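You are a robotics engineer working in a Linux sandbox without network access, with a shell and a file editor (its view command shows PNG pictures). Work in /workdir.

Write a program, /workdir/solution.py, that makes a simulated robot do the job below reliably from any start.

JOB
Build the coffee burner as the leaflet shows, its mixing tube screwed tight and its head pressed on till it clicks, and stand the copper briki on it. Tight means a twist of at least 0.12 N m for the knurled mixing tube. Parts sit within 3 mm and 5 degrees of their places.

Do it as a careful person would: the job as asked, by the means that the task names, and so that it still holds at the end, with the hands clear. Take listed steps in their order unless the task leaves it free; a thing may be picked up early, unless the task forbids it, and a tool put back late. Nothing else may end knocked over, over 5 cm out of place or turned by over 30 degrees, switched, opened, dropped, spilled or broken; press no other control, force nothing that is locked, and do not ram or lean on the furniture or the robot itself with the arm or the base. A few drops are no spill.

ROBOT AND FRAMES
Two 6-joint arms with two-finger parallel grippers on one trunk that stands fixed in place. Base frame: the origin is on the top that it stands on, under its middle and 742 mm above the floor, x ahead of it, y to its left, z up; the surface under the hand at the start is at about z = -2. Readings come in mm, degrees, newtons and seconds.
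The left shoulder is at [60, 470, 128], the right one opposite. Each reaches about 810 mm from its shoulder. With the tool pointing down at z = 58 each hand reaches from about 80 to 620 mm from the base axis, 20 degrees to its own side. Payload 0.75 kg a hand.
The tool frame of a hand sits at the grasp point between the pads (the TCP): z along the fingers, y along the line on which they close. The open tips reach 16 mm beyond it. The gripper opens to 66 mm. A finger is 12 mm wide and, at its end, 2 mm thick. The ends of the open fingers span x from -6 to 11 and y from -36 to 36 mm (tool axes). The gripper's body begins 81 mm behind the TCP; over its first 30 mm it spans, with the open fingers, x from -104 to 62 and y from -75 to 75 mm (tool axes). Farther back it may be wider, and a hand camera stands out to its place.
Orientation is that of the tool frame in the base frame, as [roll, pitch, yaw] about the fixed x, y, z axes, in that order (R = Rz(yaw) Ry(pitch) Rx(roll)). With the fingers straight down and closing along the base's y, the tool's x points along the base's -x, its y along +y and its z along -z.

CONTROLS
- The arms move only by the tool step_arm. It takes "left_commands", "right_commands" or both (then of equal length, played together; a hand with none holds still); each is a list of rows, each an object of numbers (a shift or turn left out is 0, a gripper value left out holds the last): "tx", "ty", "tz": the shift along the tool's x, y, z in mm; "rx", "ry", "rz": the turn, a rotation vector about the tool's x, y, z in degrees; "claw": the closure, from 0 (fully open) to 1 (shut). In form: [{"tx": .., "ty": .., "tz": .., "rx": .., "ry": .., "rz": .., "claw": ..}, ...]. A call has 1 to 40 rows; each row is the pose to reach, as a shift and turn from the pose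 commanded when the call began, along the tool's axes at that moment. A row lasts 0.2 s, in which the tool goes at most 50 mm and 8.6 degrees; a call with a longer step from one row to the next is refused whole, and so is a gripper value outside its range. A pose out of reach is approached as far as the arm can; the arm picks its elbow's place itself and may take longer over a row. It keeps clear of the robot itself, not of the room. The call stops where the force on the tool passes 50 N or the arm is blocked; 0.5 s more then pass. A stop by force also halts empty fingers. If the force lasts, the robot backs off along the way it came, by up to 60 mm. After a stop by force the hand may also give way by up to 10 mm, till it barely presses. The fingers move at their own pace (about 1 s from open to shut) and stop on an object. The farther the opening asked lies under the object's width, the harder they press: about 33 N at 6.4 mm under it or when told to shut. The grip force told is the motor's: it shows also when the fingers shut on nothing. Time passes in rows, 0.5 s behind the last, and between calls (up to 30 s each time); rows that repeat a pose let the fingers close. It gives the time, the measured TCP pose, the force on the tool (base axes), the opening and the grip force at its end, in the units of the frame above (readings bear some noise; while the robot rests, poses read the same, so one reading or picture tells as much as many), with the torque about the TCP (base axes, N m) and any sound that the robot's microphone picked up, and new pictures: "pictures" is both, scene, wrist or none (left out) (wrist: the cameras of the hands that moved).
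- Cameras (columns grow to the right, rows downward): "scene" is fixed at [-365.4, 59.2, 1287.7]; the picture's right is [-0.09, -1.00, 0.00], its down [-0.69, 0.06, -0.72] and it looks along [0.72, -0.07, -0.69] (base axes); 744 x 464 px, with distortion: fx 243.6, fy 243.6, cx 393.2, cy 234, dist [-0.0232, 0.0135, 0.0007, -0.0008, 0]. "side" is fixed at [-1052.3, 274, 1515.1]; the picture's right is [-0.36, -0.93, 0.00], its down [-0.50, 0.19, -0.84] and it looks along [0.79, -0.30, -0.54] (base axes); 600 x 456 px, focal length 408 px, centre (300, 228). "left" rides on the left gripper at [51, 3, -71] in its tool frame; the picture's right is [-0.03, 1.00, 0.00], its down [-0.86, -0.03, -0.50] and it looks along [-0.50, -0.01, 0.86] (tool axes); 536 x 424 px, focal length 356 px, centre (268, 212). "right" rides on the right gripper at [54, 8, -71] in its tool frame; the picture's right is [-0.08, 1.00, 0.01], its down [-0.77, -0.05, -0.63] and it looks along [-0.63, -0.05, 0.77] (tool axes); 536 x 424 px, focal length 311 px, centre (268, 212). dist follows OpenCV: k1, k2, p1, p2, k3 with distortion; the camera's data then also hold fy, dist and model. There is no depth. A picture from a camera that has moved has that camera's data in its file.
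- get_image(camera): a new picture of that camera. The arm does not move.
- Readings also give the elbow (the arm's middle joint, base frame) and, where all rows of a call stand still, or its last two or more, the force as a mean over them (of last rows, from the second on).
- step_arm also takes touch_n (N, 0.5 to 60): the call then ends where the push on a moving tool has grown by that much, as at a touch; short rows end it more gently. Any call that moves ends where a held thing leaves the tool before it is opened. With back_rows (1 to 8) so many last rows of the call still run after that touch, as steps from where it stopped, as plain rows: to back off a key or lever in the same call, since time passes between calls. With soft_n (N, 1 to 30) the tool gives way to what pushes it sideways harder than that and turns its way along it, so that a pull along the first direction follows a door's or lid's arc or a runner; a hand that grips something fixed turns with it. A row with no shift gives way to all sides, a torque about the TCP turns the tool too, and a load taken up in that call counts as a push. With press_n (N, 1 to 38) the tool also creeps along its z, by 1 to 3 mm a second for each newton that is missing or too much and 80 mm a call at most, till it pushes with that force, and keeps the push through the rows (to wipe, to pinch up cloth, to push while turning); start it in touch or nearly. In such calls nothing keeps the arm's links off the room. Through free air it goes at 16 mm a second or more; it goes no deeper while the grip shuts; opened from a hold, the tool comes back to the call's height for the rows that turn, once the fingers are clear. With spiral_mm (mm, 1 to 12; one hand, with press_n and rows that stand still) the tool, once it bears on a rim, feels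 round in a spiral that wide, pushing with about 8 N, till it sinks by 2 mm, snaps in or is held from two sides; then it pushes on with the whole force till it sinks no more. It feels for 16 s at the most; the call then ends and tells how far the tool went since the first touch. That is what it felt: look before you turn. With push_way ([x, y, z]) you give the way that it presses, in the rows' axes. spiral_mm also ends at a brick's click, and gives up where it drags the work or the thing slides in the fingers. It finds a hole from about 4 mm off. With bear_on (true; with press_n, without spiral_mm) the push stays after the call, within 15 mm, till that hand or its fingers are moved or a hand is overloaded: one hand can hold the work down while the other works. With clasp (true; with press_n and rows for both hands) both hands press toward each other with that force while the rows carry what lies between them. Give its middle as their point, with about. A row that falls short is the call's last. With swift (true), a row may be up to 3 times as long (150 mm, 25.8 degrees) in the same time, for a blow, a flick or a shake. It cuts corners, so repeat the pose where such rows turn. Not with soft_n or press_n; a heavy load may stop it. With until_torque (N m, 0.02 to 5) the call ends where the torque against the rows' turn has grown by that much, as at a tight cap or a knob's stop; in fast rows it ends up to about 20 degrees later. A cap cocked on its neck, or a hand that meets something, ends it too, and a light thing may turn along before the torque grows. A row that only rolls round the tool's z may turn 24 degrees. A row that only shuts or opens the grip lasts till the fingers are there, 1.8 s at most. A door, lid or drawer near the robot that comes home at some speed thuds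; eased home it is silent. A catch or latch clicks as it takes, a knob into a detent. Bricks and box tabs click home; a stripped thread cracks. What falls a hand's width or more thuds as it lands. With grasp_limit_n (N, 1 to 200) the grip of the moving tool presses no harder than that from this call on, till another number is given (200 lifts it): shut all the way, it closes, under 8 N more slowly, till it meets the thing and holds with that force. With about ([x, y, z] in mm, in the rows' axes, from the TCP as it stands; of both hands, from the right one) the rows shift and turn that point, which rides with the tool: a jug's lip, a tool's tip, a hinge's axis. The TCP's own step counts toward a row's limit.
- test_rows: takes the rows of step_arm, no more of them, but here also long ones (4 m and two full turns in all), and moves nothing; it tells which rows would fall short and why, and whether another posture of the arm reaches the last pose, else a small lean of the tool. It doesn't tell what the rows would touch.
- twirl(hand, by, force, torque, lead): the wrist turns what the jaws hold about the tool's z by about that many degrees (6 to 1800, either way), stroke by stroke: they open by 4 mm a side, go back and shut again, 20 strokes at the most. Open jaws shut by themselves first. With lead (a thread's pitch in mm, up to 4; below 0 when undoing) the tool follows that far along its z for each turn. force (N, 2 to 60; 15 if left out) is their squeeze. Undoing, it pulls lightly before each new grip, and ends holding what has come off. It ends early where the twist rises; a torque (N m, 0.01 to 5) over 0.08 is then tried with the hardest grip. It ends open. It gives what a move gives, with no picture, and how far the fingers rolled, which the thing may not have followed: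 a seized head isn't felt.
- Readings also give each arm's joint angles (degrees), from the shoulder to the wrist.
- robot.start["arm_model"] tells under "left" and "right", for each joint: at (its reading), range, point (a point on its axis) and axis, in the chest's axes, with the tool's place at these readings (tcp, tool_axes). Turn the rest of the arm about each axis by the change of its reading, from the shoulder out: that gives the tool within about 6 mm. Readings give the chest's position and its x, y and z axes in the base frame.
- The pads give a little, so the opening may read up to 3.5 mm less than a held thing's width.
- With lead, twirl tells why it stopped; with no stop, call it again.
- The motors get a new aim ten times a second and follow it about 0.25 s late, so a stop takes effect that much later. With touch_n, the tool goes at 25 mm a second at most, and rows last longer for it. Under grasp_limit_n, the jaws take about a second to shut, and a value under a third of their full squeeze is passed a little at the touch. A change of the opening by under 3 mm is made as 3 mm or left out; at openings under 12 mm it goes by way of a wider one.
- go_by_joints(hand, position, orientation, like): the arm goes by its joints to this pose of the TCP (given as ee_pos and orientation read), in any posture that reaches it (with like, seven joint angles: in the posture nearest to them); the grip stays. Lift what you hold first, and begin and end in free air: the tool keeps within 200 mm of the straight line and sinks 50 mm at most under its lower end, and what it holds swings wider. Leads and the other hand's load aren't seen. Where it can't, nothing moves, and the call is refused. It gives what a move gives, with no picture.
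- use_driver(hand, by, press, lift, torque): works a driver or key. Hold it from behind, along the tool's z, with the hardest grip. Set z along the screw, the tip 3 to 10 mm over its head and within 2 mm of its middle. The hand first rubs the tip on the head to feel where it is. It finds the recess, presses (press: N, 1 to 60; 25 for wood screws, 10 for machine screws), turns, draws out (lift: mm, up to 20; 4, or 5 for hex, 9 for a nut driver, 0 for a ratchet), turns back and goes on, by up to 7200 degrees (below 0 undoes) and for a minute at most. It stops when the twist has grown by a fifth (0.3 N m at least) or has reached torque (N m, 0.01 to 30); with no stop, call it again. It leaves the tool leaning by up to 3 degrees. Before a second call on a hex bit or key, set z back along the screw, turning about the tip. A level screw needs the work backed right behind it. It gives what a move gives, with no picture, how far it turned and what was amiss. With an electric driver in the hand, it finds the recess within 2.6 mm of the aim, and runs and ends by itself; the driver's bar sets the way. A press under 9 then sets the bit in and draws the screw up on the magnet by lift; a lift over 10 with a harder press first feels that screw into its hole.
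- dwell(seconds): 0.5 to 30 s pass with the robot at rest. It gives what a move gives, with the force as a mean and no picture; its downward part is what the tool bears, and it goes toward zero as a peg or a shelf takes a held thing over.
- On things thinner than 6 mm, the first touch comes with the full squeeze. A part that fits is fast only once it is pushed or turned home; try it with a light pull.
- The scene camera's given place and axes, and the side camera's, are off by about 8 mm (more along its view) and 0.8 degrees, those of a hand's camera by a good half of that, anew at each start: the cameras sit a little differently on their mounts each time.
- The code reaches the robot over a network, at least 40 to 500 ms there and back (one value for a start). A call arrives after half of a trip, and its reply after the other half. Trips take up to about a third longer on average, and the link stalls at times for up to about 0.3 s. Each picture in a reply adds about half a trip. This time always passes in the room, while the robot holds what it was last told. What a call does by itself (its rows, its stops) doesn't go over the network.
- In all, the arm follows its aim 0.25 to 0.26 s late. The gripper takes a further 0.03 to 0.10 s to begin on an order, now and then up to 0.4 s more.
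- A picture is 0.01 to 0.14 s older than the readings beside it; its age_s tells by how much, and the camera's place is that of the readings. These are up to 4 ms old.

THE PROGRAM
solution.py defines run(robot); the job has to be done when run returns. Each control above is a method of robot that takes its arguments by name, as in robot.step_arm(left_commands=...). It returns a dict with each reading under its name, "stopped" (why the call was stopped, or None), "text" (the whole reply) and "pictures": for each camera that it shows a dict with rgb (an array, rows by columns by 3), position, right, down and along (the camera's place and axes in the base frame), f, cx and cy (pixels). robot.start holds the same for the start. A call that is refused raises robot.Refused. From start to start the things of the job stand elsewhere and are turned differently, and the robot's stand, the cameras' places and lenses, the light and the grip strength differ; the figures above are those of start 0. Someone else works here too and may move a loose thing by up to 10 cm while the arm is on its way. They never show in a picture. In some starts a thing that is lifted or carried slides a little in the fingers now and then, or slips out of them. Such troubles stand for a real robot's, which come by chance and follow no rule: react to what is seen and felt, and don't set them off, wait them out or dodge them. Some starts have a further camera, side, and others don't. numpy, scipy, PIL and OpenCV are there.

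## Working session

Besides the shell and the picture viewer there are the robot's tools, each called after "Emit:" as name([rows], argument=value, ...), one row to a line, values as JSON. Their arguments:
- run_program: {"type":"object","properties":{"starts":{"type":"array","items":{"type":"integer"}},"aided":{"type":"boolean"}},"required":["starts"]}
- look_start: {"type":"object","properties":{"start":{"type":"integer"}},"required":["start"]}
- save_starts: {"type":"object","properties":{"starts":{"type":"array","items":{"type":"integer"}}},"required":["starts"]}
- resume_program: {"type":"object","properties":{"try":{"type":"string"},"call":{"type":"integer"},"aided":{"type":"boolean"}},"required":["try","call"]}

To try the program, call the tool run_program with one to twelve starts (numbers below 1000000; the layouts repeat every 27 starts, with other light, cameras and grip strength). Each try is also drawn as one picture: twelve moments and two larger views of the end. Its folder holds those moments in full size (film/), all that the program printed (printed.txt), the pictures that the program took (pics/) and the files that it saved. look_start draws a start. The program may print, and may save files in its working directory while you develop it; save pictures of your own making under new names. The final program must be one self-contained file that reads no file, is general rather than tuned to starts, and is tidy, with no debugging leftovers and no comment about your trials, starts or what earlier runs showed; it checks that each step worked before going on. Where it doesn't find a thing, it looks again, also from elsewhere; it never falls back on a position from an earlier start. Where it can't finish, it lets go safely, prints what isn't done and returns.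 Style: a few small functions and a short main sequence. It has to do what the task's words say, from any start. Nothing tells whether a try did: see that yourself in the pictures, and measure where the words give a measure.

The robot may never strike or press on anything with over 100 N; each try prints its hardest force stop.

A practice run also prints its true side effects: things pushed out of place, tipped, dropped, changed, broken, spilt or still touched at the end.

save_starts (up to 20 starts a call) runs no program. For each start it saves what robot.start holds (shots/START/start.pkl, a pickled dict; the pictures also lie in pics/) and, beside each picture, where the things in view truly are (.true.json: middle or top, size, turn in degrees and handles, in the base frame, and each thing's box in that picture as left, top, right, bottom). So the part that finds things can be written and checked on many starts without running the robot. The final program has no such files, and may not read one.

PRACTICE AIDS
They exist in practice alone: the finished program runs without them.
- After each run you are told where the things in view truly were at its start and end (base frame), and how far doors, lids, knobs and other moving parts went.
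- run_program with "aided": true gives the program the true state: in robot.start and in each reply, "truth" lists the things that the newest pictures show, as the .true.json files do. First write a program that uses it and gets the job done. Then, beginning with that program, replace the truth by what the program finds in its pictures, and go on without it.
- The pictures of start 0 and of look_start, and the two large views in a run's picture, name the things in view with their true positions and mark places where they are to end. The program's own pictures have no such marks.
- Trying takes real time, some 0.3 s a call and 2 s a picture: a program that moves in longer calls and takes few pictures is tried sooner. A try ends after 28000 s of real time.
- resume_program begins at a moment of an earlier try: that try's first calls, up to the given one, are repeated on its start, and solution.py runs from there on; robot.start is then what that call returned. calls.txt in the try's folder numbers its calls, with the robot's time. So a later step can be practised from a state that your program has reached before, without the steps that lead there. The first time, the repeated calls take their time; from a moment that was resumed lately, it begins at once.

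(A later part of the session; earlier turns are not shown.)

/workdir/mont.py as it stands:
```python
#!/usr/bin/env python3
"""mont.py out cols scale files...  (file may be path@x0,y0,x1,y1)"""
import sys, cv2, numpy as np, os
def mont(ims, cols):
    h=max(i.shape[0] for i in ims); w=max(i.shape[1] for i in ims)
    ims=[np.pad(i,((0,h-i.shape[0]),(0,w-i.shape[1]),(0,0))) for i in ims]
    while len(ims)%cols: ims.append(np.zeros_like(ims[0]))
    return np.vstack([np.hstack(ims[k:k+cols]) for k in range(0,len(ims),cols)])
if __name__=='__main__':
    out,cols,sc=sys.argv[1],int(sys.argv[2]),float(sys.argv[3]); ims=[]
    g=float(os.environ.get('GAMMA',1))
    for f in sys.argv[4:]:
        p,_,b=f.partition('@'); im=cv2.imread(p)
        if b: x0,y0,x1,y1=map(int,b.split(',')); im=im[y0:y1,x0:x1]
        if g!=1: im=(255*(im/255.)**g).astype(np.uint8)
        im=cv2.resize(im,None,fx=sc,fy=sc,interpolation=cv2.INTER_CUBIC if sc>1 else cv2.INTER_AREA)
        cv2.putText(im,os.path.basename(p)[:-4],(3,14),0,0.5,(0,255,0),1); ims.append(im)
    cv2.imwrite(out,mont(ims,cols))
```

View /workdir/tmp/a.png

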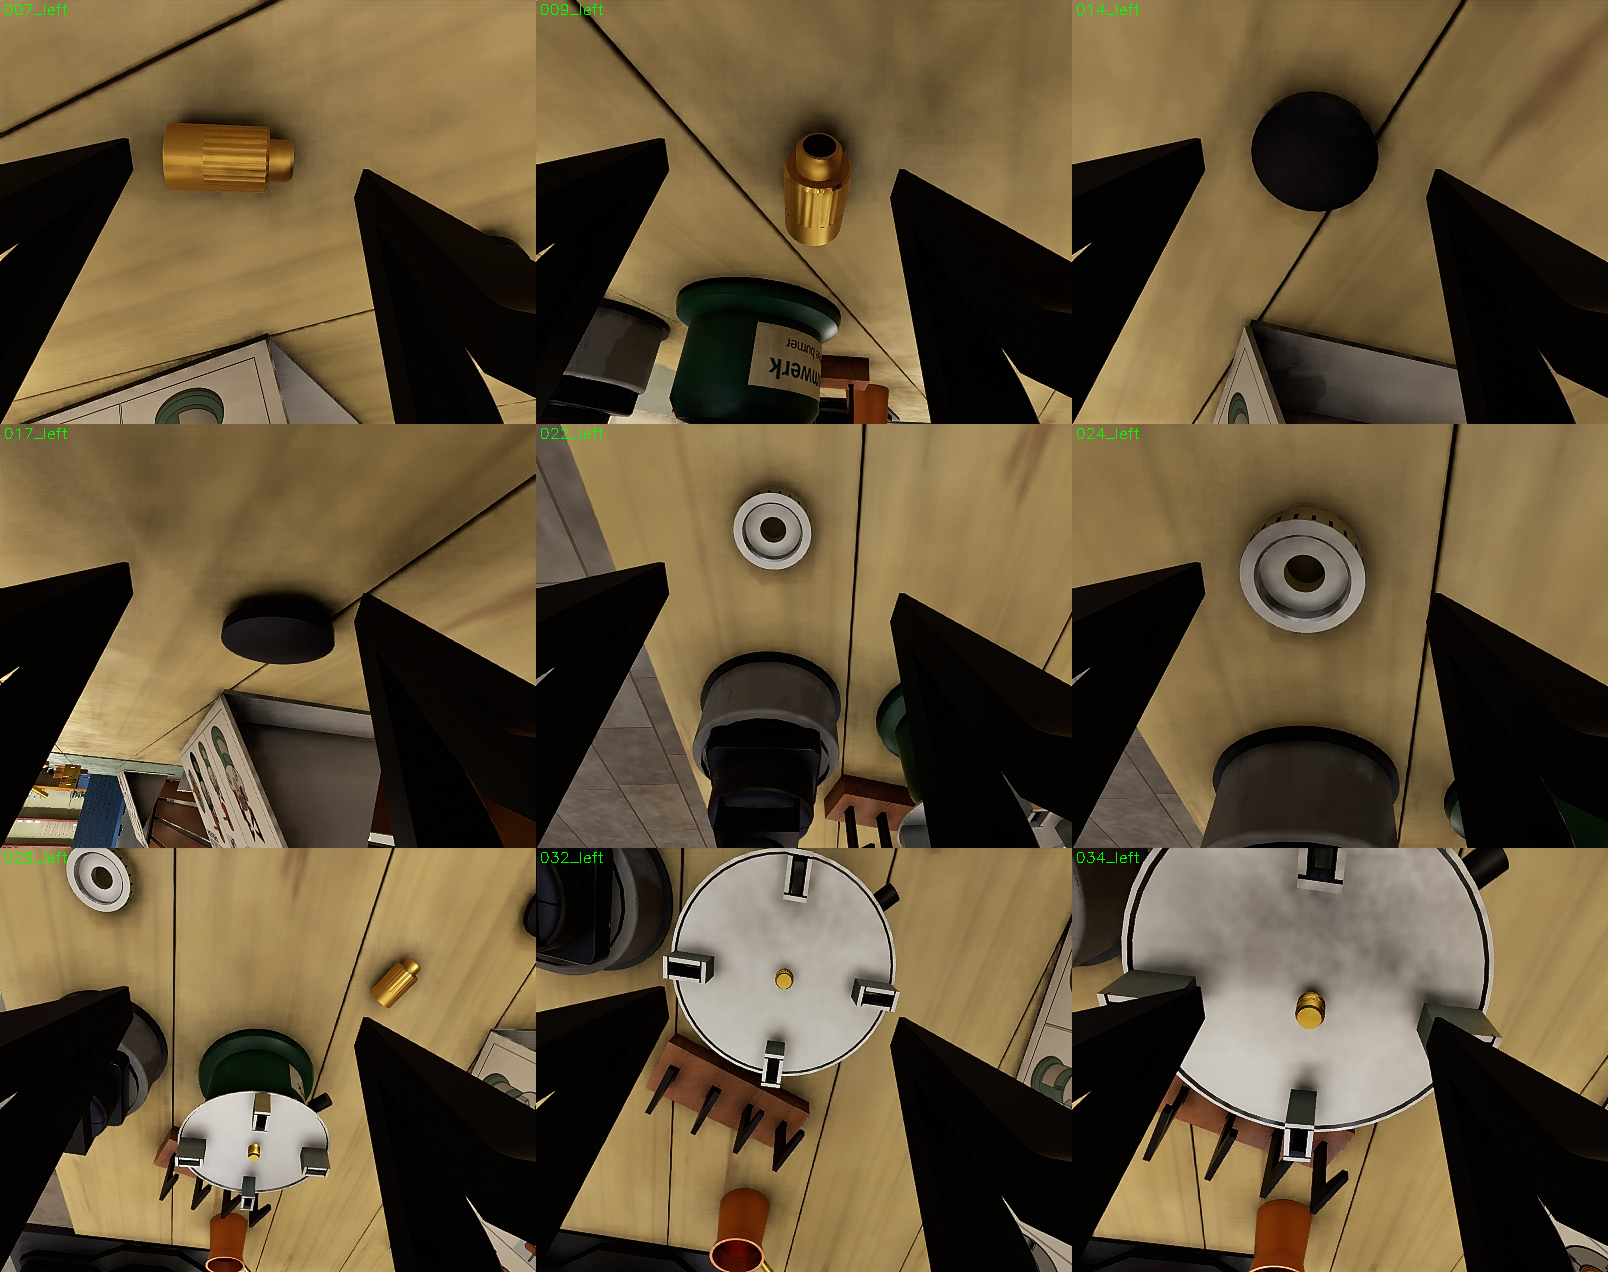

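View /workdir/tmp/b.png

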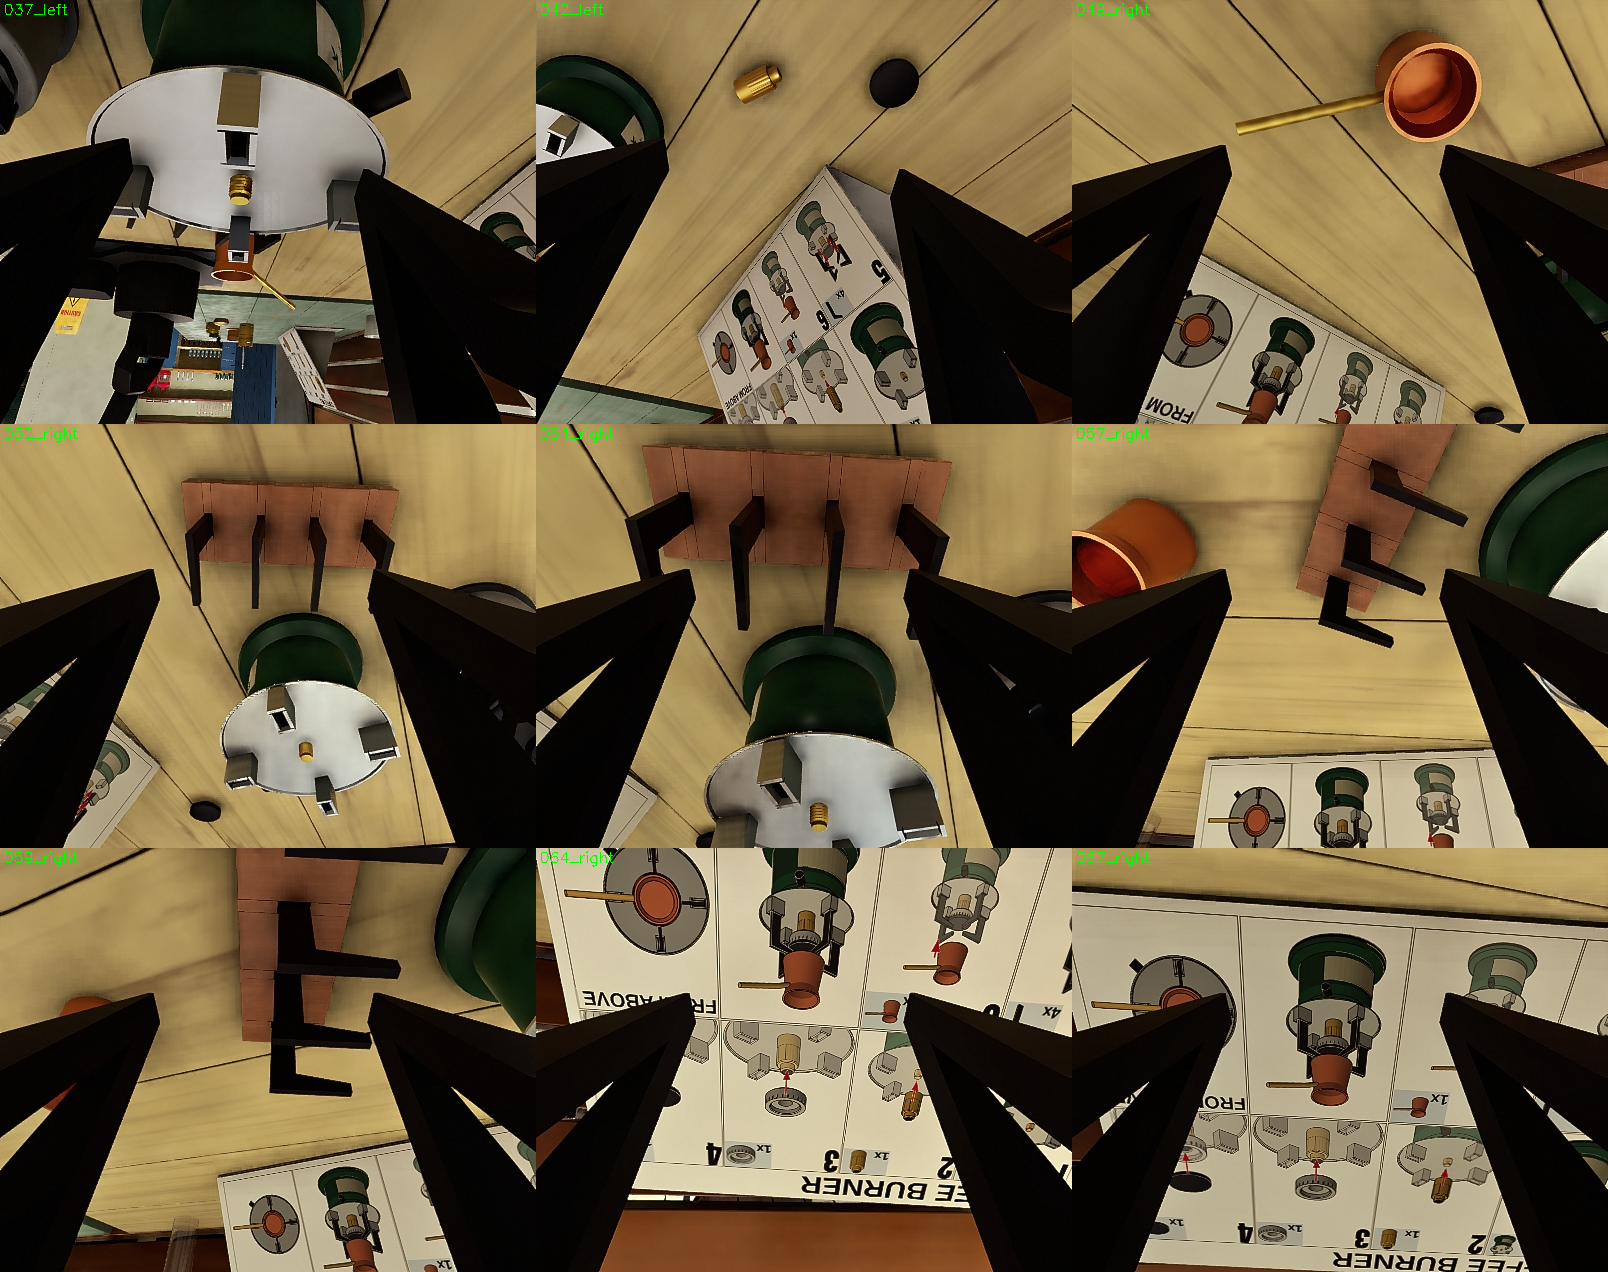

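```bash
cd /workdir; python3 -c "
import cv2,numpy as np
P='runs/004_start1/pics/'
a=cv2.imread(P+'067_right.png')[::-1,::-1]; b=cv2.imread(P+'064_right.png')[::-1,::-1]; c=cv2.imread(P+'044_left.png')[::-1,::-1]
z=lambda a:cv2.resize(a,None,fx=2.2,fy=2.2,interpolation=cv2.INTER_CUBIC)
from mont import mont
cv2.imwrite('tmp/a.png',mont([z(a[40:360,100:460]),z(b[104:424,80:520]),z(c[104:424,80:460]), cv2.resize(cv2.imread(P+'037_left.png')[40:260,120:380],None,fx=3.2,fy=3.2,interpolation=cv2.INTER_CUBIC)],2))
"
```

```text
(no output)
```

View /workdir/tmp/a.png

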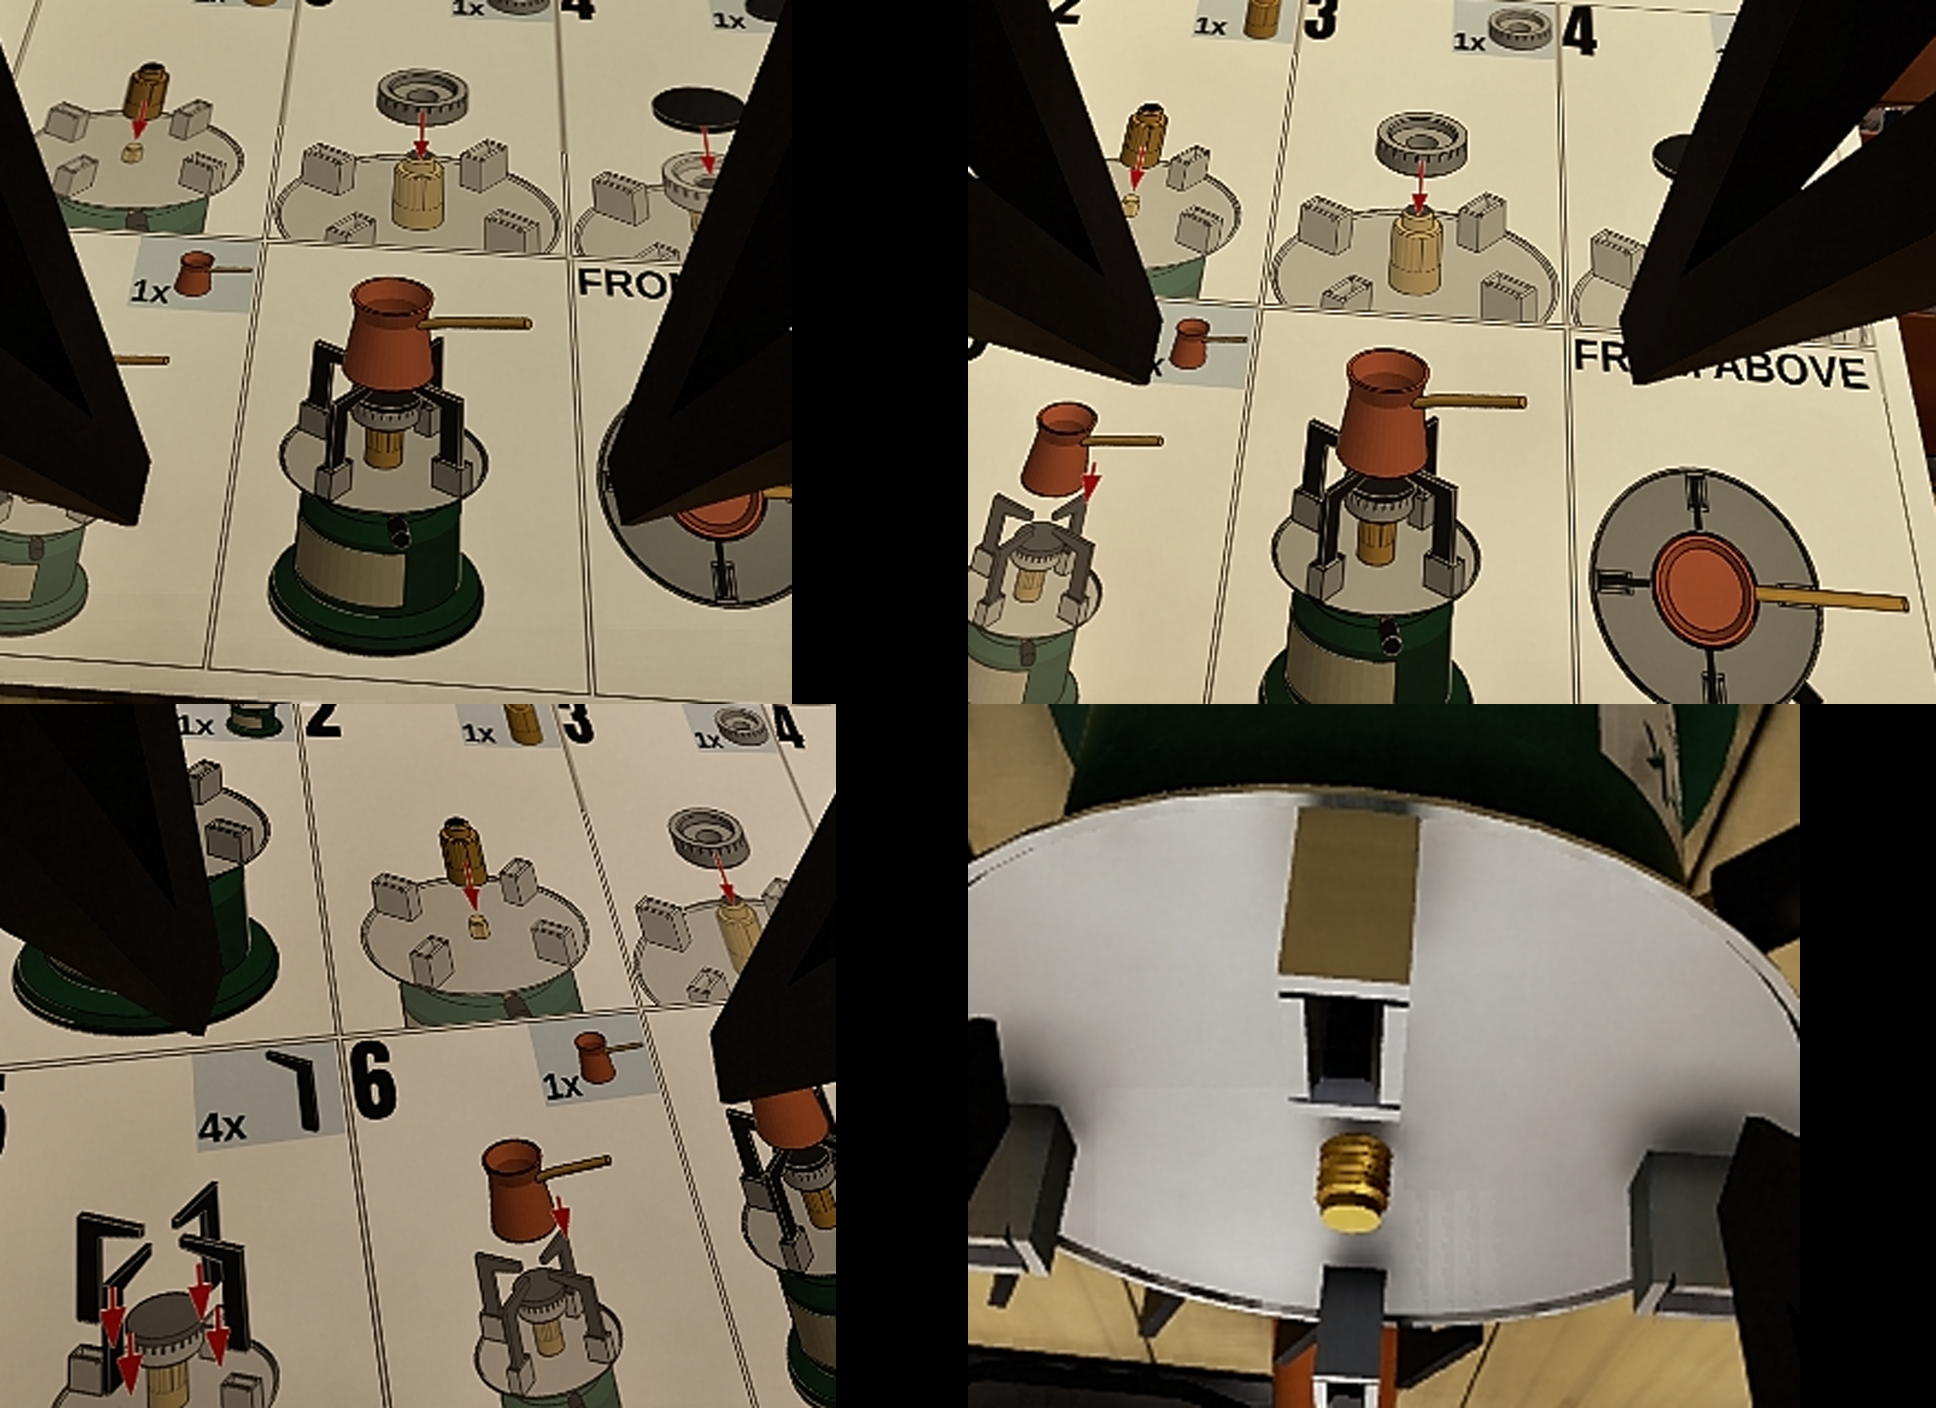

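```bash
cd /workdir; df -h . | tail -1; mkdir -p dev; cat > dev/kin.py <<'EOF'
import numpy as np
from scipy.spatial.transform import Rotation

SIDE = {'left': -1.0, 'right': 1.0}
UPPER, FORE, TOOL, CRANK = 305.9, 300.0, 199.8, np.radians(11.22)
LIMITS = np.radians([[-175, 175], [-104, 70], [2, 178], [-175, 175], [-105, 126], [-175, 175]])


def frame(shift=(0, 0, 0), turn=(0, 0, 0)):
    T = np.eye(4)
    T[:3, :3] = Rotation.from_rotvec(np.array(turn, float)).as_matrix()
    T[:3, 3] = shift
    return T


def rot(axis, angle):
    i, j = {'x': (1, 2), 'y': (2, 0), 'z': (0, 1)}[axis]
    T = np.eye(4)
    T[i, i] = T[j, j] = np.cos(angle)
    T[j, i] = np.sin(angle)
    T[i, j] = -T[j, i]
    return T


def unframe(T):
    return np.r_[T[:3, 3], Rotation.from_matrix(T[:3, :3]).as_rotvec()]


inv = np.linalg.inv


def shoulder(hand):
    return np.array([60.0, -470.0 * SIDE[hand], 128.0])


def forward(hand, q):
    T = frame(shoulder(hand)) @ rot('z', q[0]) @ rot('y', q[1] + CRANK) @ frame((0, 0, UPPER))
    T = T @ rot('y', q[2] - CRANK) @ frame((0, 0, FORE))
    return T @ rot('z', q[3]) @ rot('y', q[4]) @ rot('z', q[5]) @ frame((0, 0, TOOL))


def inverse(hand, T):
    w = T[:3, 3] - TOOL * T[:3, 2] - shoulder(hand)
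    d = np.linalg.norm(w)
    bend = np.arccos(np.clip((d * d - UPPER ** 2 - FORE ** 2) / (2 * UPPER * FORE), -1, 1))
    lean = np.arctan2(np.hypot(w[0], w[1]), w[2]) - np.arctan2(FORE * np.sin(bend), UPPER + FORE * np.cos(bend))
    waist = np.arctan2(w[1], w[0])
    M = (rot('z', waist) @ rot('y', lean + bend)).T @ T
    return np.array([waist, lean - CRANK, bend + CRANK, np.arctan2(M[1, 2], M[0, 2]),
                     np.arccos(np.clip(M[2, 2], -1, 1)), np.arctan2(M[2, 1], -M[2, 0])])


def read_pose(r, hand):
    T = np.eye(4)
    T[:3, :3] = Rotation.from_euler('xyz', r[hand + '_orientation'], degrees=True).as_matrix()
    T[:3, 3] = r[hand + '_ee_pos']
    return T


def read_q(r, hand):
    s = SIDE[hand]
    return np.radians(np.array(r[hand + '_joint angles'])[[0, 1, 3, 4, 5, 6]] * [s, 1, 1, s, 1, s])


def cam_pose(p):
    T = np.eye(4)
    T[:3, :3] = Rotation.from_matrix(np.array([p['right'], p['down'], p['along']]).T).as_matrix()
    T[:3, 3] = p['position']
    return T


def down(p, yaw, pitch=0, roll=0):
    return frame(p) @ rot('z', np.radians(yaw)) @ rot('y', np.radians(180 + pitch)) @ rot('z', np.radians(roll))
EOF
cat > dev/explib.py <<'EOF'
import pickle, cv2


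class Rec:
    def __init__(s, robot):
        s.robot = robot; s.log = []; s.cmd = {}; s.r = robot.start; s.tag = ''
        s.keep('start', {}, robot.start)

    def keep(s, name, kw, r):
        c = {k: v for k, v in r.items() if k != 'pictures'}
        c['pictures'] = {k: dict(p, rgb=cv2.imencode('.png', np.ascontiguousarray(p['rgb']))[1]) for k, p in r.get('pictures', {}).items()}
        s.log.append(dict(name=name, kw=kw, r=c, cmd=dict(s.cmd), tag=s.tag))

    def call(s, name, **kw):
        r = getattr(s.robot, name)(**kw)
        s.keep(name, kw, r)
        if 'left_ee_pos' in r: s.r = r
        return r

    def joints(s, h, T):
        old = s.cmd.get(h); s.cmd[h] = T
        try:
            return s.call('go_by_joints', hand=h, position=T[:3, 3].tolist(), orientation=Rotation.from_matrix(T[:3, :3]).as_euler('xyz', degrees=True).tolist())
        except s.robot.Refused as e:
            print('refused', e); s.cmd[h] = old

    def rows(s, h, Ts, claw=None, **kw):
        rows = []
        for T in Ts:
            v = unframe(inv(s.cmd[h]) @ T); v[3:] = np.degrees(v[3:])
            row = dict(zip(('tx', 'ty', 'tz', 'rx', 'ry', 'rz'), map(float, v)))
            if claw is not None: row['claw'] = claw
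            rows.append(row)
        s.cmd[h] = Ts[-1]
        r = s.call('step_arm', **{h + '_commands': rows}, **kw)
        if r['stopped'] or 'short' in r['text']: print('STOP', len(s.log), r['stopped'], [l for l in r['text'].split('\n') if 'short' in l])
        return r

    def move(s, h, T, hold=1, dither=0, step=30, **kw):
        T0 = s.cmd[h]; v = unframe(inv(T0) @ T)
        n = int(max(1, np.ceil(np.linalg.norm(v[:3]) / step), np.ceil(np.degrees(np.linalg.norm(v[3:])) / 8)))
        Ts = [T0 @ frame(v[:3] * (i + 1) / n, v[3:] * (i + 1) / n) for i in range(n)]
        if dither:
            q = inverse(h, T)
            amp = np.radians([0.7, 0.7, -0.9, 0.6, 0.6, 0.9])
            Ts += [forward(h, q + amp * (-1) ** k * (1 - k / dither)) for k in range(dither)]
        return s.rows(h, Ts + [T] * hold, **kw)

    def save(s):
        pickle.dump(s.log, open('log.pkl', 'wb'))
EOF
cat > dev/e2.py <<'EOF'

def run(robot):
    R = Rec(robot)
    try:
        main(R)
    finally:
        R.save()

def main(R):
    rng = np.random.default_rng(0)
    tr = {t['name']: t for t in R.r['truth']}
    B = np.array(tr['burner body']['centre']); B[2] = 85
    home = {'left': down([280, 380, 250], -50), 'right': down([280, -380, 250], 50)}
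    for h in home: R.joints(h, home[h])
    for h in home:
        R.tag = 'fingers'
        R.move(h, down([300, 300 * -SIDE[h], 150], 60 * SIDE[h], 20))
        for c in (0, .25, .5, .75, 1, 0):
            R.rows(h, [R.cmd[h]] * 3, claw=c, pictures='wrist')
        u = B - shoulder(h); yaw = np.degrees(np.arctan2(u[1], u[0]))
        R.tag = 'go'
        R.move(h, down([220, 200 * -SIDE[h], 200], yaw))
        R.tag = 'views'
        n = 0
        while n < 16:
            T = down(B, yaw + rng.uniform(-40, 40), rng.uniform(-35, 15), rng.uniform(-70, 70))
            d = rng.uniform(130, 260)
            T = T @ frame(-(np.array([52, 0, -71]) + d * np.array([-0.36, 0, 0.93])))
            q = inverse(h, T)
            if q[2] < np.radians(45) or q[4] > np.radians(120) or q[4] < np.radians(25) or T[2, 3] < 150: continue
            pts = (T @ np.array([[x, y, -100, 1] for x in (-104, 80) for y in (-75, 75)]).T).T
            if pts[:, 0].min() < 50: continue
            n += 1
            R.move(h, T, pictures='wrist')
        T = down([B[0] + 10, B[1], 165], yaw)
        R.tag = 'go'
        R.move(h, T)
        q0 = inverse(h, T)
        if h == 'left':
            for j in range(6):
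                R.tag = 'sweep%d' % j
                for a in [.3, .6, .9, 1.2, 1.5, 1.8, 1.5, 1.2, .9, .6, .3, 0, -.3, -.6, -.9, -1.2, -1.5, -1.2, -.9, -.6, -.3, 0]:
                    q = q0.copy(); q[j] -= np.radians(a) * (1 if j < 3 else 2)
                    R.rows(h, [forward(h, q)], pictures='wrist' if a in (1.8, .9, 0, -1.5) else 'none')
        else:
            for dither in (0, 6, 12):
                R.tag = 'dither%d' % dither
                for k in range(10):
                    R.move(h, frame(rng.normal(0, 3, 3)) @ T, dither=dither, pictures='wrist' if dither == 12 else 'none')
            R.tag = 'dwell'
            R.move(h, frame((5, 5, 8)) @ T, hold=0)
            for k in range(5): R.call('dwell', seconds=2)
        R.tag = 'go'
        R.move(h, down([220, 200 * -SIDE[h], 220], yaw))
        R.move(h, home[h])
    R.tag = 'gripper'
    R.move('right', down([220, -170, 230], 90, -45))
    R.move('left', down([220, 170, 220], -90, 0))
    for roll in (0, 90, 150):
        R.move('left', down([220, 170, 220], -90, 0, -roll))
        R.call('get_image', camera='right')
    print(R.call('get_image', camera='scene')['text'])
EOF
cat dev/kin.py dev/explib.py dev/e2.py > solution.py
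```

```text
/dev/vda        252G  1.6G   80G   2% /
```

Emit:
run_program(starts=[4,11,17], aided=true)

```text
start 4: the program ran to its end; ended at 418 s after 233 calls; force stops 0; side effects: none; picture: runs/005_start4/film.png
truly, at the start (base frame, mm): burner body middle [225.0, 34.0, 53.0], turned -62.0 degrees; flame cap middle [191.0, 222.0, 2.0], turned -83.0 degrees; pot rest middle [36.0, -132.0, 36.0], turned -115.0 degrees; pot rest middle [70.0, -148.0, 36.0], turned -115.0 degrees; pot rest middle [103.0, -163.0, 36.0], turned -115.0 degrees; pot rest middle [137.0, -179.0, 36.0], turned -115.0 degrees; copper briki middle [217.0, -337.0, 40.0], turned 40.0 degrees; knurled mixing tube middle [112.0, 174.0, 7.0], turned 125.0 degrees; burner head middle [97.0, 327.0, 3.0], turned -79.0 degrees; leaflet middle [502.0, 7.0, 123.0], turned -83.0 degrees; ouzo glass middle [601.0, -441.0, 52.0], turned -9.0 degrees; pot rest rack middle [80.0, -169.0, 6.0], turned -115.0 degrees
truly, at the end (base frame, mm): burner body middle [225.0, 34.0, 53.0], turned -62.0 degrees; flame cap middle [191.0, 222.0, 2.0], turned -83.0 degrees; pot rest middle [36.0, -132.0, 36.0], turned -115.0 degrees; pot rest middle [70.0, -148.0, 36.0], turned -115.0 degrees; pot rest middle [103.0, -163.0, 36.0], turned -115.0 degrees; pot rest middle [137.0, -179.0, 36.0], turned -115.0 degrees; copper briki middle [217.0, -337.0, 40.0], turned 40.0 degrees; knurled mixing tube middle [112.0, 174.0, 7.0], turned 125.0 degrees; burner head middle [97.0, 327.0, 3.0], turned -79.0 degrees; pot rest rack middle [80.0, -169.0, 6.0], turned -115.0 degrees; leaflet middle [502.0, 7.0, 123.0], turned -83.0 degrees
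taken

start 11: the program ran to its end; ended at 312 s after 233 calls; force stops 0; side effects: none; picture: runs/005_start11/film.png
truly, at the start (base frame, mm): burner body middle [213.0, 19.0, 50.0], turned 29.0 degrees; flame cap middle [132.0, 262.0, 3.0], turned 70.0 degrees; pot rest middle [193.0, -193.0, 34.0], turned -55.0 degrees; pot rest middle [220.0, -173.0, 34.0], turned -54.0 degrees; pot rest middle [248.0, -153.0, 34.0], turned -54.0 degrees; pot rest middle [275.0, -134.0, 34.0], turned -54.0 degrees; copper briki middle [47.0, -230.0, 38.0], turned 88.0 degrees; knurled mixing tube middle [6.0, 248.0, 8.0], turned 160.0 degrees; burner head middle [214.0, 173.0, 4.0], turned 122.0 degrees; leaflet middle [479.0, 76.0, 130.0], turned -100.0 degrees; ouzo glass middle [520.0, -509.0, 46.0], turned -91.0 degrees; pot rest rack middle [242.0, -174.0, 7.0], turned -54.0 degrees
truly, at the end (base frame, mm): burner body middle [213.0, 19.0, 50.0], turned 29.0 degrees; flame cap middle [132.0, 262.0, 3.0], turned 70.0 degrees; pot rest middle [193.0, -193.0, 34.0], turned -55.0 degrees; pot rest middle [220.0, -173.0, 34.0], turned -54.0 degrees; pot rest middle [248.0, -153.0, 34.0], turned -54.0 degrees; pot rest middle [275.0, -134.0, 34.0], turned -54.0 degrees; copper briki middle [47.0, -230.0, 38.0], turned 88.0 degrees; knurled mixing tube middle [6.0, 248.0, 8.0], turned 160.0 degrees; burner head middle [214.0, 173.0, 4.0], turned 122.0 degrees; pot rest rack middle [242.0, -174.0, 7.0], turned -54.0 degrees; leaflet middle [479.0, 76.0, 130.0], turned -100.0 degrees
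taken

start 17: the program ran to its end; ended at 320 s after 233 calls; force stops 0; side effects: none; picture: runs/005_start17/film.png
truly, at the start (base frame, mm): burner body middle [223.0, 36.0, 48.0], turned 31.0 degrees; flame cap middle [-12.0, 243.0, -3.0], turned -148.0 degrees; pot rest middle [163.0, -293.0, 30.0], turned -127.0 degrees; pot rest middle [193.0, -315.0, 30.0], turned -127.0 degrees; pot rest middle [222.0, -337.0, 30.0], turned -127.0 degrees; pot rest middle [251.0, -359.0, 30.0], turned -127.0 degrees; copper briki middle [132.0, -177.0, 35.0], turned 178.0 degrees; knurled mixing tube middle [121.0, 228.0, 2.0], turned 89.0 degrees; burner head middle [196.0, 404.0, -2.0], turned 95.0 degrees; leaflet middle [465.0, 52.0, 131.0], turned -90.0 degrees; pot rest rack middle [198.0, -337.0, 1.0], turned -127.0 degrees; ouzo glass middle [619.0, -444.0, 40.0], turned -100.0 degrees
truly, at the end (base frame, mm): burner body middle [223.0, 36.0, 48.0], turned 31.0 degrees; flame cap middle [-12.0, 243.0, -3.0], turned -148.0 degrees; pot rest middle [163.0, -293.0, 30.0], turned -127.0 degrees; pot rest middle [193.0, -315.0, 30.0], turned -127.0 degrees; pot rest middle [222.0, -337.0, 30.0], turned -127.0 degrees; pot rest middle [251.0, -359.0, 30.0], turned -127.0 degrees; copper briki middle [132.0, -177.0, 35.0], turned 178.0 degrees; knurled mixing tube middle [121.0, 228.0, 2.0], turned 89.0 degrees; burner head middle [196.0, 404.0, -2.0], turned 95.0 degrees; pot rest rack middle [198.0, -337.0, 1.0], turned -127.0 degrees; leaflet middle [465.0, 52.0, 131.0], turned -90.0 degrees
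taken
```

```bash
ls /workdir/runs /workdir/runs/*17
```

```text
/workdir/runs:
003_start1
004_start1
005_start11
005_start17
005_start4

/workdir/runs/005_start17:
calls.txt
film
film.png
log.pkl
pics
printed.txt
solution.py
```

```bash
cd /workdir; cat > dev/ld.py <<'EOF'
import pickle, cv2, numpy as np, sys
sys.path[:0]=['/workdir','/workdir/dev']
np.set_printoptions(precision=2, suppress=True, linewidth=180)
from mont import mont
def load(run):
    L = pickle.load(open(f'/workdir/runs/{run}/log.pkl','rb'))
    for e in L:
        for p in e['r'].get('pictures',{}).values():
            if p['rgb'].ndim<3: p['rgb']=cv2.imdecode(p['rgb'],1)
    return L
def show(path, ims, cols):
    cv2.imwrite('/workdir/tmp/'+path, mont(ims,cols)[...,::-1])
EOF
cat > tmp/k.py <<'EOF'
import sys; sys.path.insert(0,'/workdir/dev')
from ld import *; from kin import *
for run in ('005_start4','005_start11','005_start17'):
    L=load(run); print(run)
    for h in ('left','right'):
        E=np.array([np.degrees(inverse(h,read_pose(e['r'],h))-read_q(e['r'],h)) for e in L if 'left_ee_pos' in e['r']])
        print(h,'ik-q',E.mean(0),E.std(0))
        X=np.array([unframe(inv(read_pose(e['r'],h))@cam_pose(e['r']['pictures'][h])) for e in L if h in e['r']['pictures'] and 'left_ee_pos' in e['r']]); X[:,3:]=np.degrees(X[:,3:])
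        print('  handeye',X.mean(0),X.std(0))
    if run!='005_start4':
      for j in range(6):
        S=[e for e in L if e['tag']=='sweep%d'%j]
        q0=inverse('left',S[-1]['cmd']['left'])
        if j==0: print('cmd ',np.array([np.degrees(inverse('left',e['cmd']['left'])-q0)[j] for e in S]))
        print(j,'rd',np.array([np.degrees(read_q(e['r'],'left')-q0)[j] for e in S]))
    for d in (0,6,12):
        S=[e for e in L if e['tag']=='dither%d'%d]
        E=np.array([np.r_[read_pose(e['r'],'right')[:3,3]-e['cmd']['right'][:3,3],np.degrees(read_q(e['r'],'right')-inverse('right',e['cmd']['right']))] for e in S])
        print('dither',d,E.mean(0),E.std(0))
    print([e['r']['right_ee_pos'] for e in L if e['tag']=='dwell'])
    print([(e['r']['left_gripper_width'],e['r']['left_grip_force']) for e in L if e['tag']=='fingers'][:7])
print(L[-1]['r'].keys())
EOF
python3 tmp/k.py; head -30 runs/005_start4/calls.txt | tr '\n' ';'
```

```text
005_start4
left ik-q [ 0.04  0.   -0.   -0.02 -0.03 -0.03] [0.06 0.04 0.05 0.05 0.05 0.04]
  handeye [ 54.39  -0.72 -68.09 -28.77 -29.31  86.27] [0.15 0.18 0.15 0.04 0.05 0.04]
right ik-q [-0.   -0.03 -0.02  0.06 -0.02  0.01] [0.02 0.04 0.06 0.05 0.04 0.04]
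  handeye [ 56.03   5.75 -71.52 -25.98 -31.84  95.34] [0.15 0.16 0.12 0.06 0.06 0.05]
dither 0 [  0.89  -0.72 -14.67  -0.18   1.48   0.19   0.16   0.21   0.  ] [2.13 1.68 3.9  0.25 0.72 0.73 0.05 0.28 0.23]
dither 6 [ -1.41  -0.45 -14.46   0.13   1.48   0.15   0.05   0.33  -0.02] [1.13 0.76 2.09 0.13 0.22 0.38 0.05 0.28 0.1 ]
dither 12 [ -1.01  -1.04 -15.82   0.05   1.44   0.5    0.02   0.19  -0.14] [0.79 0.63 2.83 0.07 0.31 0.17 0.09 0.11 0.13]
[[238.6, 38.1, 161.8], [238.8, 38.5, 161.8], [238.8, 38.5, 161.8], [238.8, 38.5, 161.8], [238.8, 38.5, 161.8], [238.8, 38.5, 161.8]]
[(66.1, 0.2), (66.1, 0.0), (50.0, 0.0), (32.9, 0.0), (17.1, 0.1), (0.0, 25.3), (66.1, 0.0)]
005_start11
left ik-q [-0.   -0.01  0.01 -0.   -0.04 -0.04] [0.03 0.04 0.06 0.04 0.05 0.05]
  handeye [ 51.57  -3.52 -71.58 -28.16 -25.82  81.36] [0.15 0.14 0.14 0.04 0.03 0.03]
right ik-q [ 0.02 -0.04  0.03  0.02 -0.05  0.03] [0.02 0.03 0.03 0.04 0.03 0.04]
  handeye [ 53.56   9.37 -70.3  -24.49 -22.64  86.27] [0.13 0.14 0.15 0.04 0.03 0.03]
cmd  [-0.3 -0.6 -0.9 -1.2 -1.5 -1.8 -1.5 -1.2 -0.9 -0.6 -0.3  0.   0.3  0.6  0.9  1.2  1.5  1.2  0.9  0.6  0.3  0. ]
0 rd [-0.27 -0.27 -0.67 -0.97 -1.27 -1.47 -1.47 -1.47 -1.17 -0.77 -0.57 -0.27 -0.07  0.33  0.43  1.03  1.23  1.33  1.33  0.93  0.43  0.33]
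1 rd [ 0.53  0.53  0.53  0.33  0.13 -0.07 -0.07 -0.07 -0.07 -0.07 -0.07  0.33  0.33  0.93  1.23  1.23  1.63  1.63  1.63  1.63  1.63  1.63]
2 rd [ 0.82  0.72  0.02 -0.28 -0.38 -0.48 -0.58 -0.48 -0.48 -0.08  0.22  0.22  0.72  0.82  1.42  1.62  1.92  1.92  1.92  1.32  1.32  1.12]
3 rd [-0.6 -1.  -1.6 -2.2 -2.9 -3.3 -3.2 -2.3 -2.  -1.1 -0.9 -0.4  0.6  0.8  1.8  2.3  2.7  2.4  2.1  1.3  1.1  0.4]
4 rd [-0.45 -1.15 -1.35 -2.05 -3.25 -3.75 -3.35 -2.55 -1.95 -1.55 -1.05 -0.15  0.45  1.05  1.35  1.95  3.15  2.45  2.35  1.25  0.75  0.15]
5 rd [-0.23 -0.63 -1.33 -2.13 -2.13 -3.13 -3.13 -2.53 -2.13 -1.63 -1.13 -0.53  0.17  0.87  1.57  2.27  2.97  2.77  2.27  1.77  1.07  0.37]
dither 0 [ -1.13  -0.51 -14.42   0.01   1.27   0.57   0.2   -0.07  -0.  ] [2.32 1.91 3.43 0.29 0.67 0.63 0.   0.29 0.24]
dither 6 [ -1.44  -0.89 -15.03   0.1    1.4    0.45   0.04   0.19  -0.02] [0.49 0.64 3.33 0.07 0.35 0.24 0.07 0.21 0.11]
dither 12 [ -1.33  -1.24 -14.4    0.08   1.25   0.6    0.04   0.1   -0.15] [0.4  0.61 3.29 0.06 0.41 0.15 0.05 0.12 0.08]
[[227.1, 20.8, 161.9], [227.3, 21.1, 162.1], [227.3, 21.1, 162.1], [227.3, 21.1, 162.1], [227.3, 21.1, 162.1], [227.3, 21.1, 162.1]]
[(66.0, 0.0), (66.0, 0.0), (50.0, 0.2), (32.8, 0.0), (16.8, 0.0), (0.0, 25.8), (66.0, 0.0)]
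005_start17
left ik-q [ 0.02 -0.03  0.01 -0.01 -0.05 -0.05] [0.03 0.04 0.06 0.04 0.05 0.04]
  handeye [ 49.85  -6.9  -66.7  -24.86 -22.5   87.24] [0.14 0.16 0.13 0.04 0.03 0.03]
right ik-q [ 0.02 -0.02 -0.01 -0.01  0.    0.07] [0.03 0.05 0.08 0.04 0.06 0.05]
  handeye [ 48.88   3.81 -67.87 -25.49 -26.5   91.64] [0.16 0.15 0.12 0.04 0.04 0.03]
cmd  [-0.3 -0.6 -0.9 -1.2 -1.5 -1.8 -1.5 -1.2 -0.9 -0.6 -0.3  0.   0.3  0.6  0.9  1.2  1.5  1.2  0.9  0.6  0.3  0. ]
0 rd [-0.03 -0.43 -0.63 -1.03 -1.13 -1.53 -1.53 -1.53 -1.43 -1.03 -0.53 -0.43 -0.03  0.37  0.77  0.87  1.07  1.07  1.07  0.77  0.47  0.17]
1 rd [ 0.55  0.55  0.55  0.55 -0.15 -0.25 -0.25 -0.25 -0.25 -0.25 -0.25  0.05  0.35  0.55  0.95  1.15  1.65  1.65  1.65  1.65  1.65  1.65]
2 rd [ 0.33  0.33  0.23 -0.07 -0.27 -0.37 -0.37 -0.37 -0.37 -0.07  0.23  0.93  0.93  0.93  1.23  1.83  2.13  2.23  2.03  1.93  1.33  1.13]
3 rd [-0.3 -0.9 -1.4 -2.3 -2.7 -3.3 -3.2 -2.5 -1.8 -1.3 -0.7 -0.2  0.3  0.9  1.6  2.3  2.8  2.4  2.   1.4  0.9  0.4]
4 rd [-0.68 -1.48 -1.58 -2.08 -2.88 -3.78 -3.48 -2.68 -1.88 -1.78 -0.98 -0.18  0.72  0.82  1.82  1.92  2.92  2.52  1.72  0.92  0.82  0.12]
5 rd [-0.35 -0.55 -1.45 -1.85 -2.75 -3.15 -3.15 -2.95 -2.05 -1.45 -0.95 -0.45 -0.05  0.95  1.65  2.15  2.65  2.65  2.25  1.55  1.25  0.55]
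dither 0 [ -0.36  -0.55 -15.19  -0.04   1.34   0.53   0.2   -0.05  -0.16] [1.95 1.49 5.43 0.25 0.74 0.37 0.   0.16 0.24]
dither 6 [ -0.83  -0.29 -15.46   0.08   1.44   0.38  -0.02   0.07  -0.05] [0.43 0.77 3.87 0.05 0.41 0.3  0.06 0.28 0.12]
dither 12 [ -0.54  -1.52 -15.64  -0.     1.27   0.75  -0.     0.03  -0.13] [0.49 0.45 4.54 0.06 0.43 0.29 0.06 0.13 0.11]
[[239.2, 38.8, 161.6], [239.3, 39.1, 161.9], [239.3, 39.1, 161.9], [239.3, 39.1, 161.9], [239.3, 39.1, 161.9], [239.3, 39.1, 161.9]]
[(66.0, 0.0), (66.0, 0.1), (50.2, 0.0), (33.0, 0.1), (17.2, 0.0), (0.0, 25.8), (66.0, 0.1)]
dict_keys(['stopped', 'text', 'taken', 'truth', 'pictures'])
1 2.5 s go_by_joints;2 4.3 s go_by_joints;3 6.4 s step_arm;4 8.0 s step_arm;5 10.0 s step_arm;6 12.1 s step_arm;7 14.1 s step_arm;8 16.2 s step_arm;9 18.8 s step_arm;10 21.2 s step_arm;11 23.6 s step_arm;12 26.4 s step_arm;13 30.7 s step_arm;14 32.7 s step_arm;15 35.5 s step_arm;16 37.5 s step_arm;17 39.7 s step_arm;18 42.7 s step_arm;19 45.3 s step_arm;20 49.3 s step_arm;21 53.8 s step_arm;22 56.2 s step_arm;23 59.2 s step_arm;24 62.0 s step_arm;25 64.2 s step_arm;26 67.0 s step_arm;27 69.4 s step_arm;28 70.6 s step_arm;29 71.8 s step_arm;30 72.9 s step_arm;
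```

```bash
cd /workdir; cat > tmp/k.py <<'EOF'
import sys; sys.path.insert(0,'/workdir/dev')
from ld import *; from kin import *
ims=[]
g=lambda im:(255*(im/255.)**.45).astype(np.uint8)
L=load('005_start11')
F=[e['r']['pictures']['left']['rgb'] for e in L if e['tag']=='fingers' and 'left' in e['r']['pictures']]
ims+=[g(F[0]),g(F[2]),g(F[4])]
ims+=[g(e['r']['pictures']['right']['rgb'])[::-1,::-1] for e in L if e['tag']=='gripper' and 'right' in e['r']['pictures']]
for run in ('005_start4','005_start11','005_start17'):
    L=load(run)
    ims.append([e['r']['pictures']['right']['rgb'] for e in L if e['tag']=='dither12'][0])
show('a.png',ims,3)
EOF
python3 tmp/k.py
```

```text
(no output)
```

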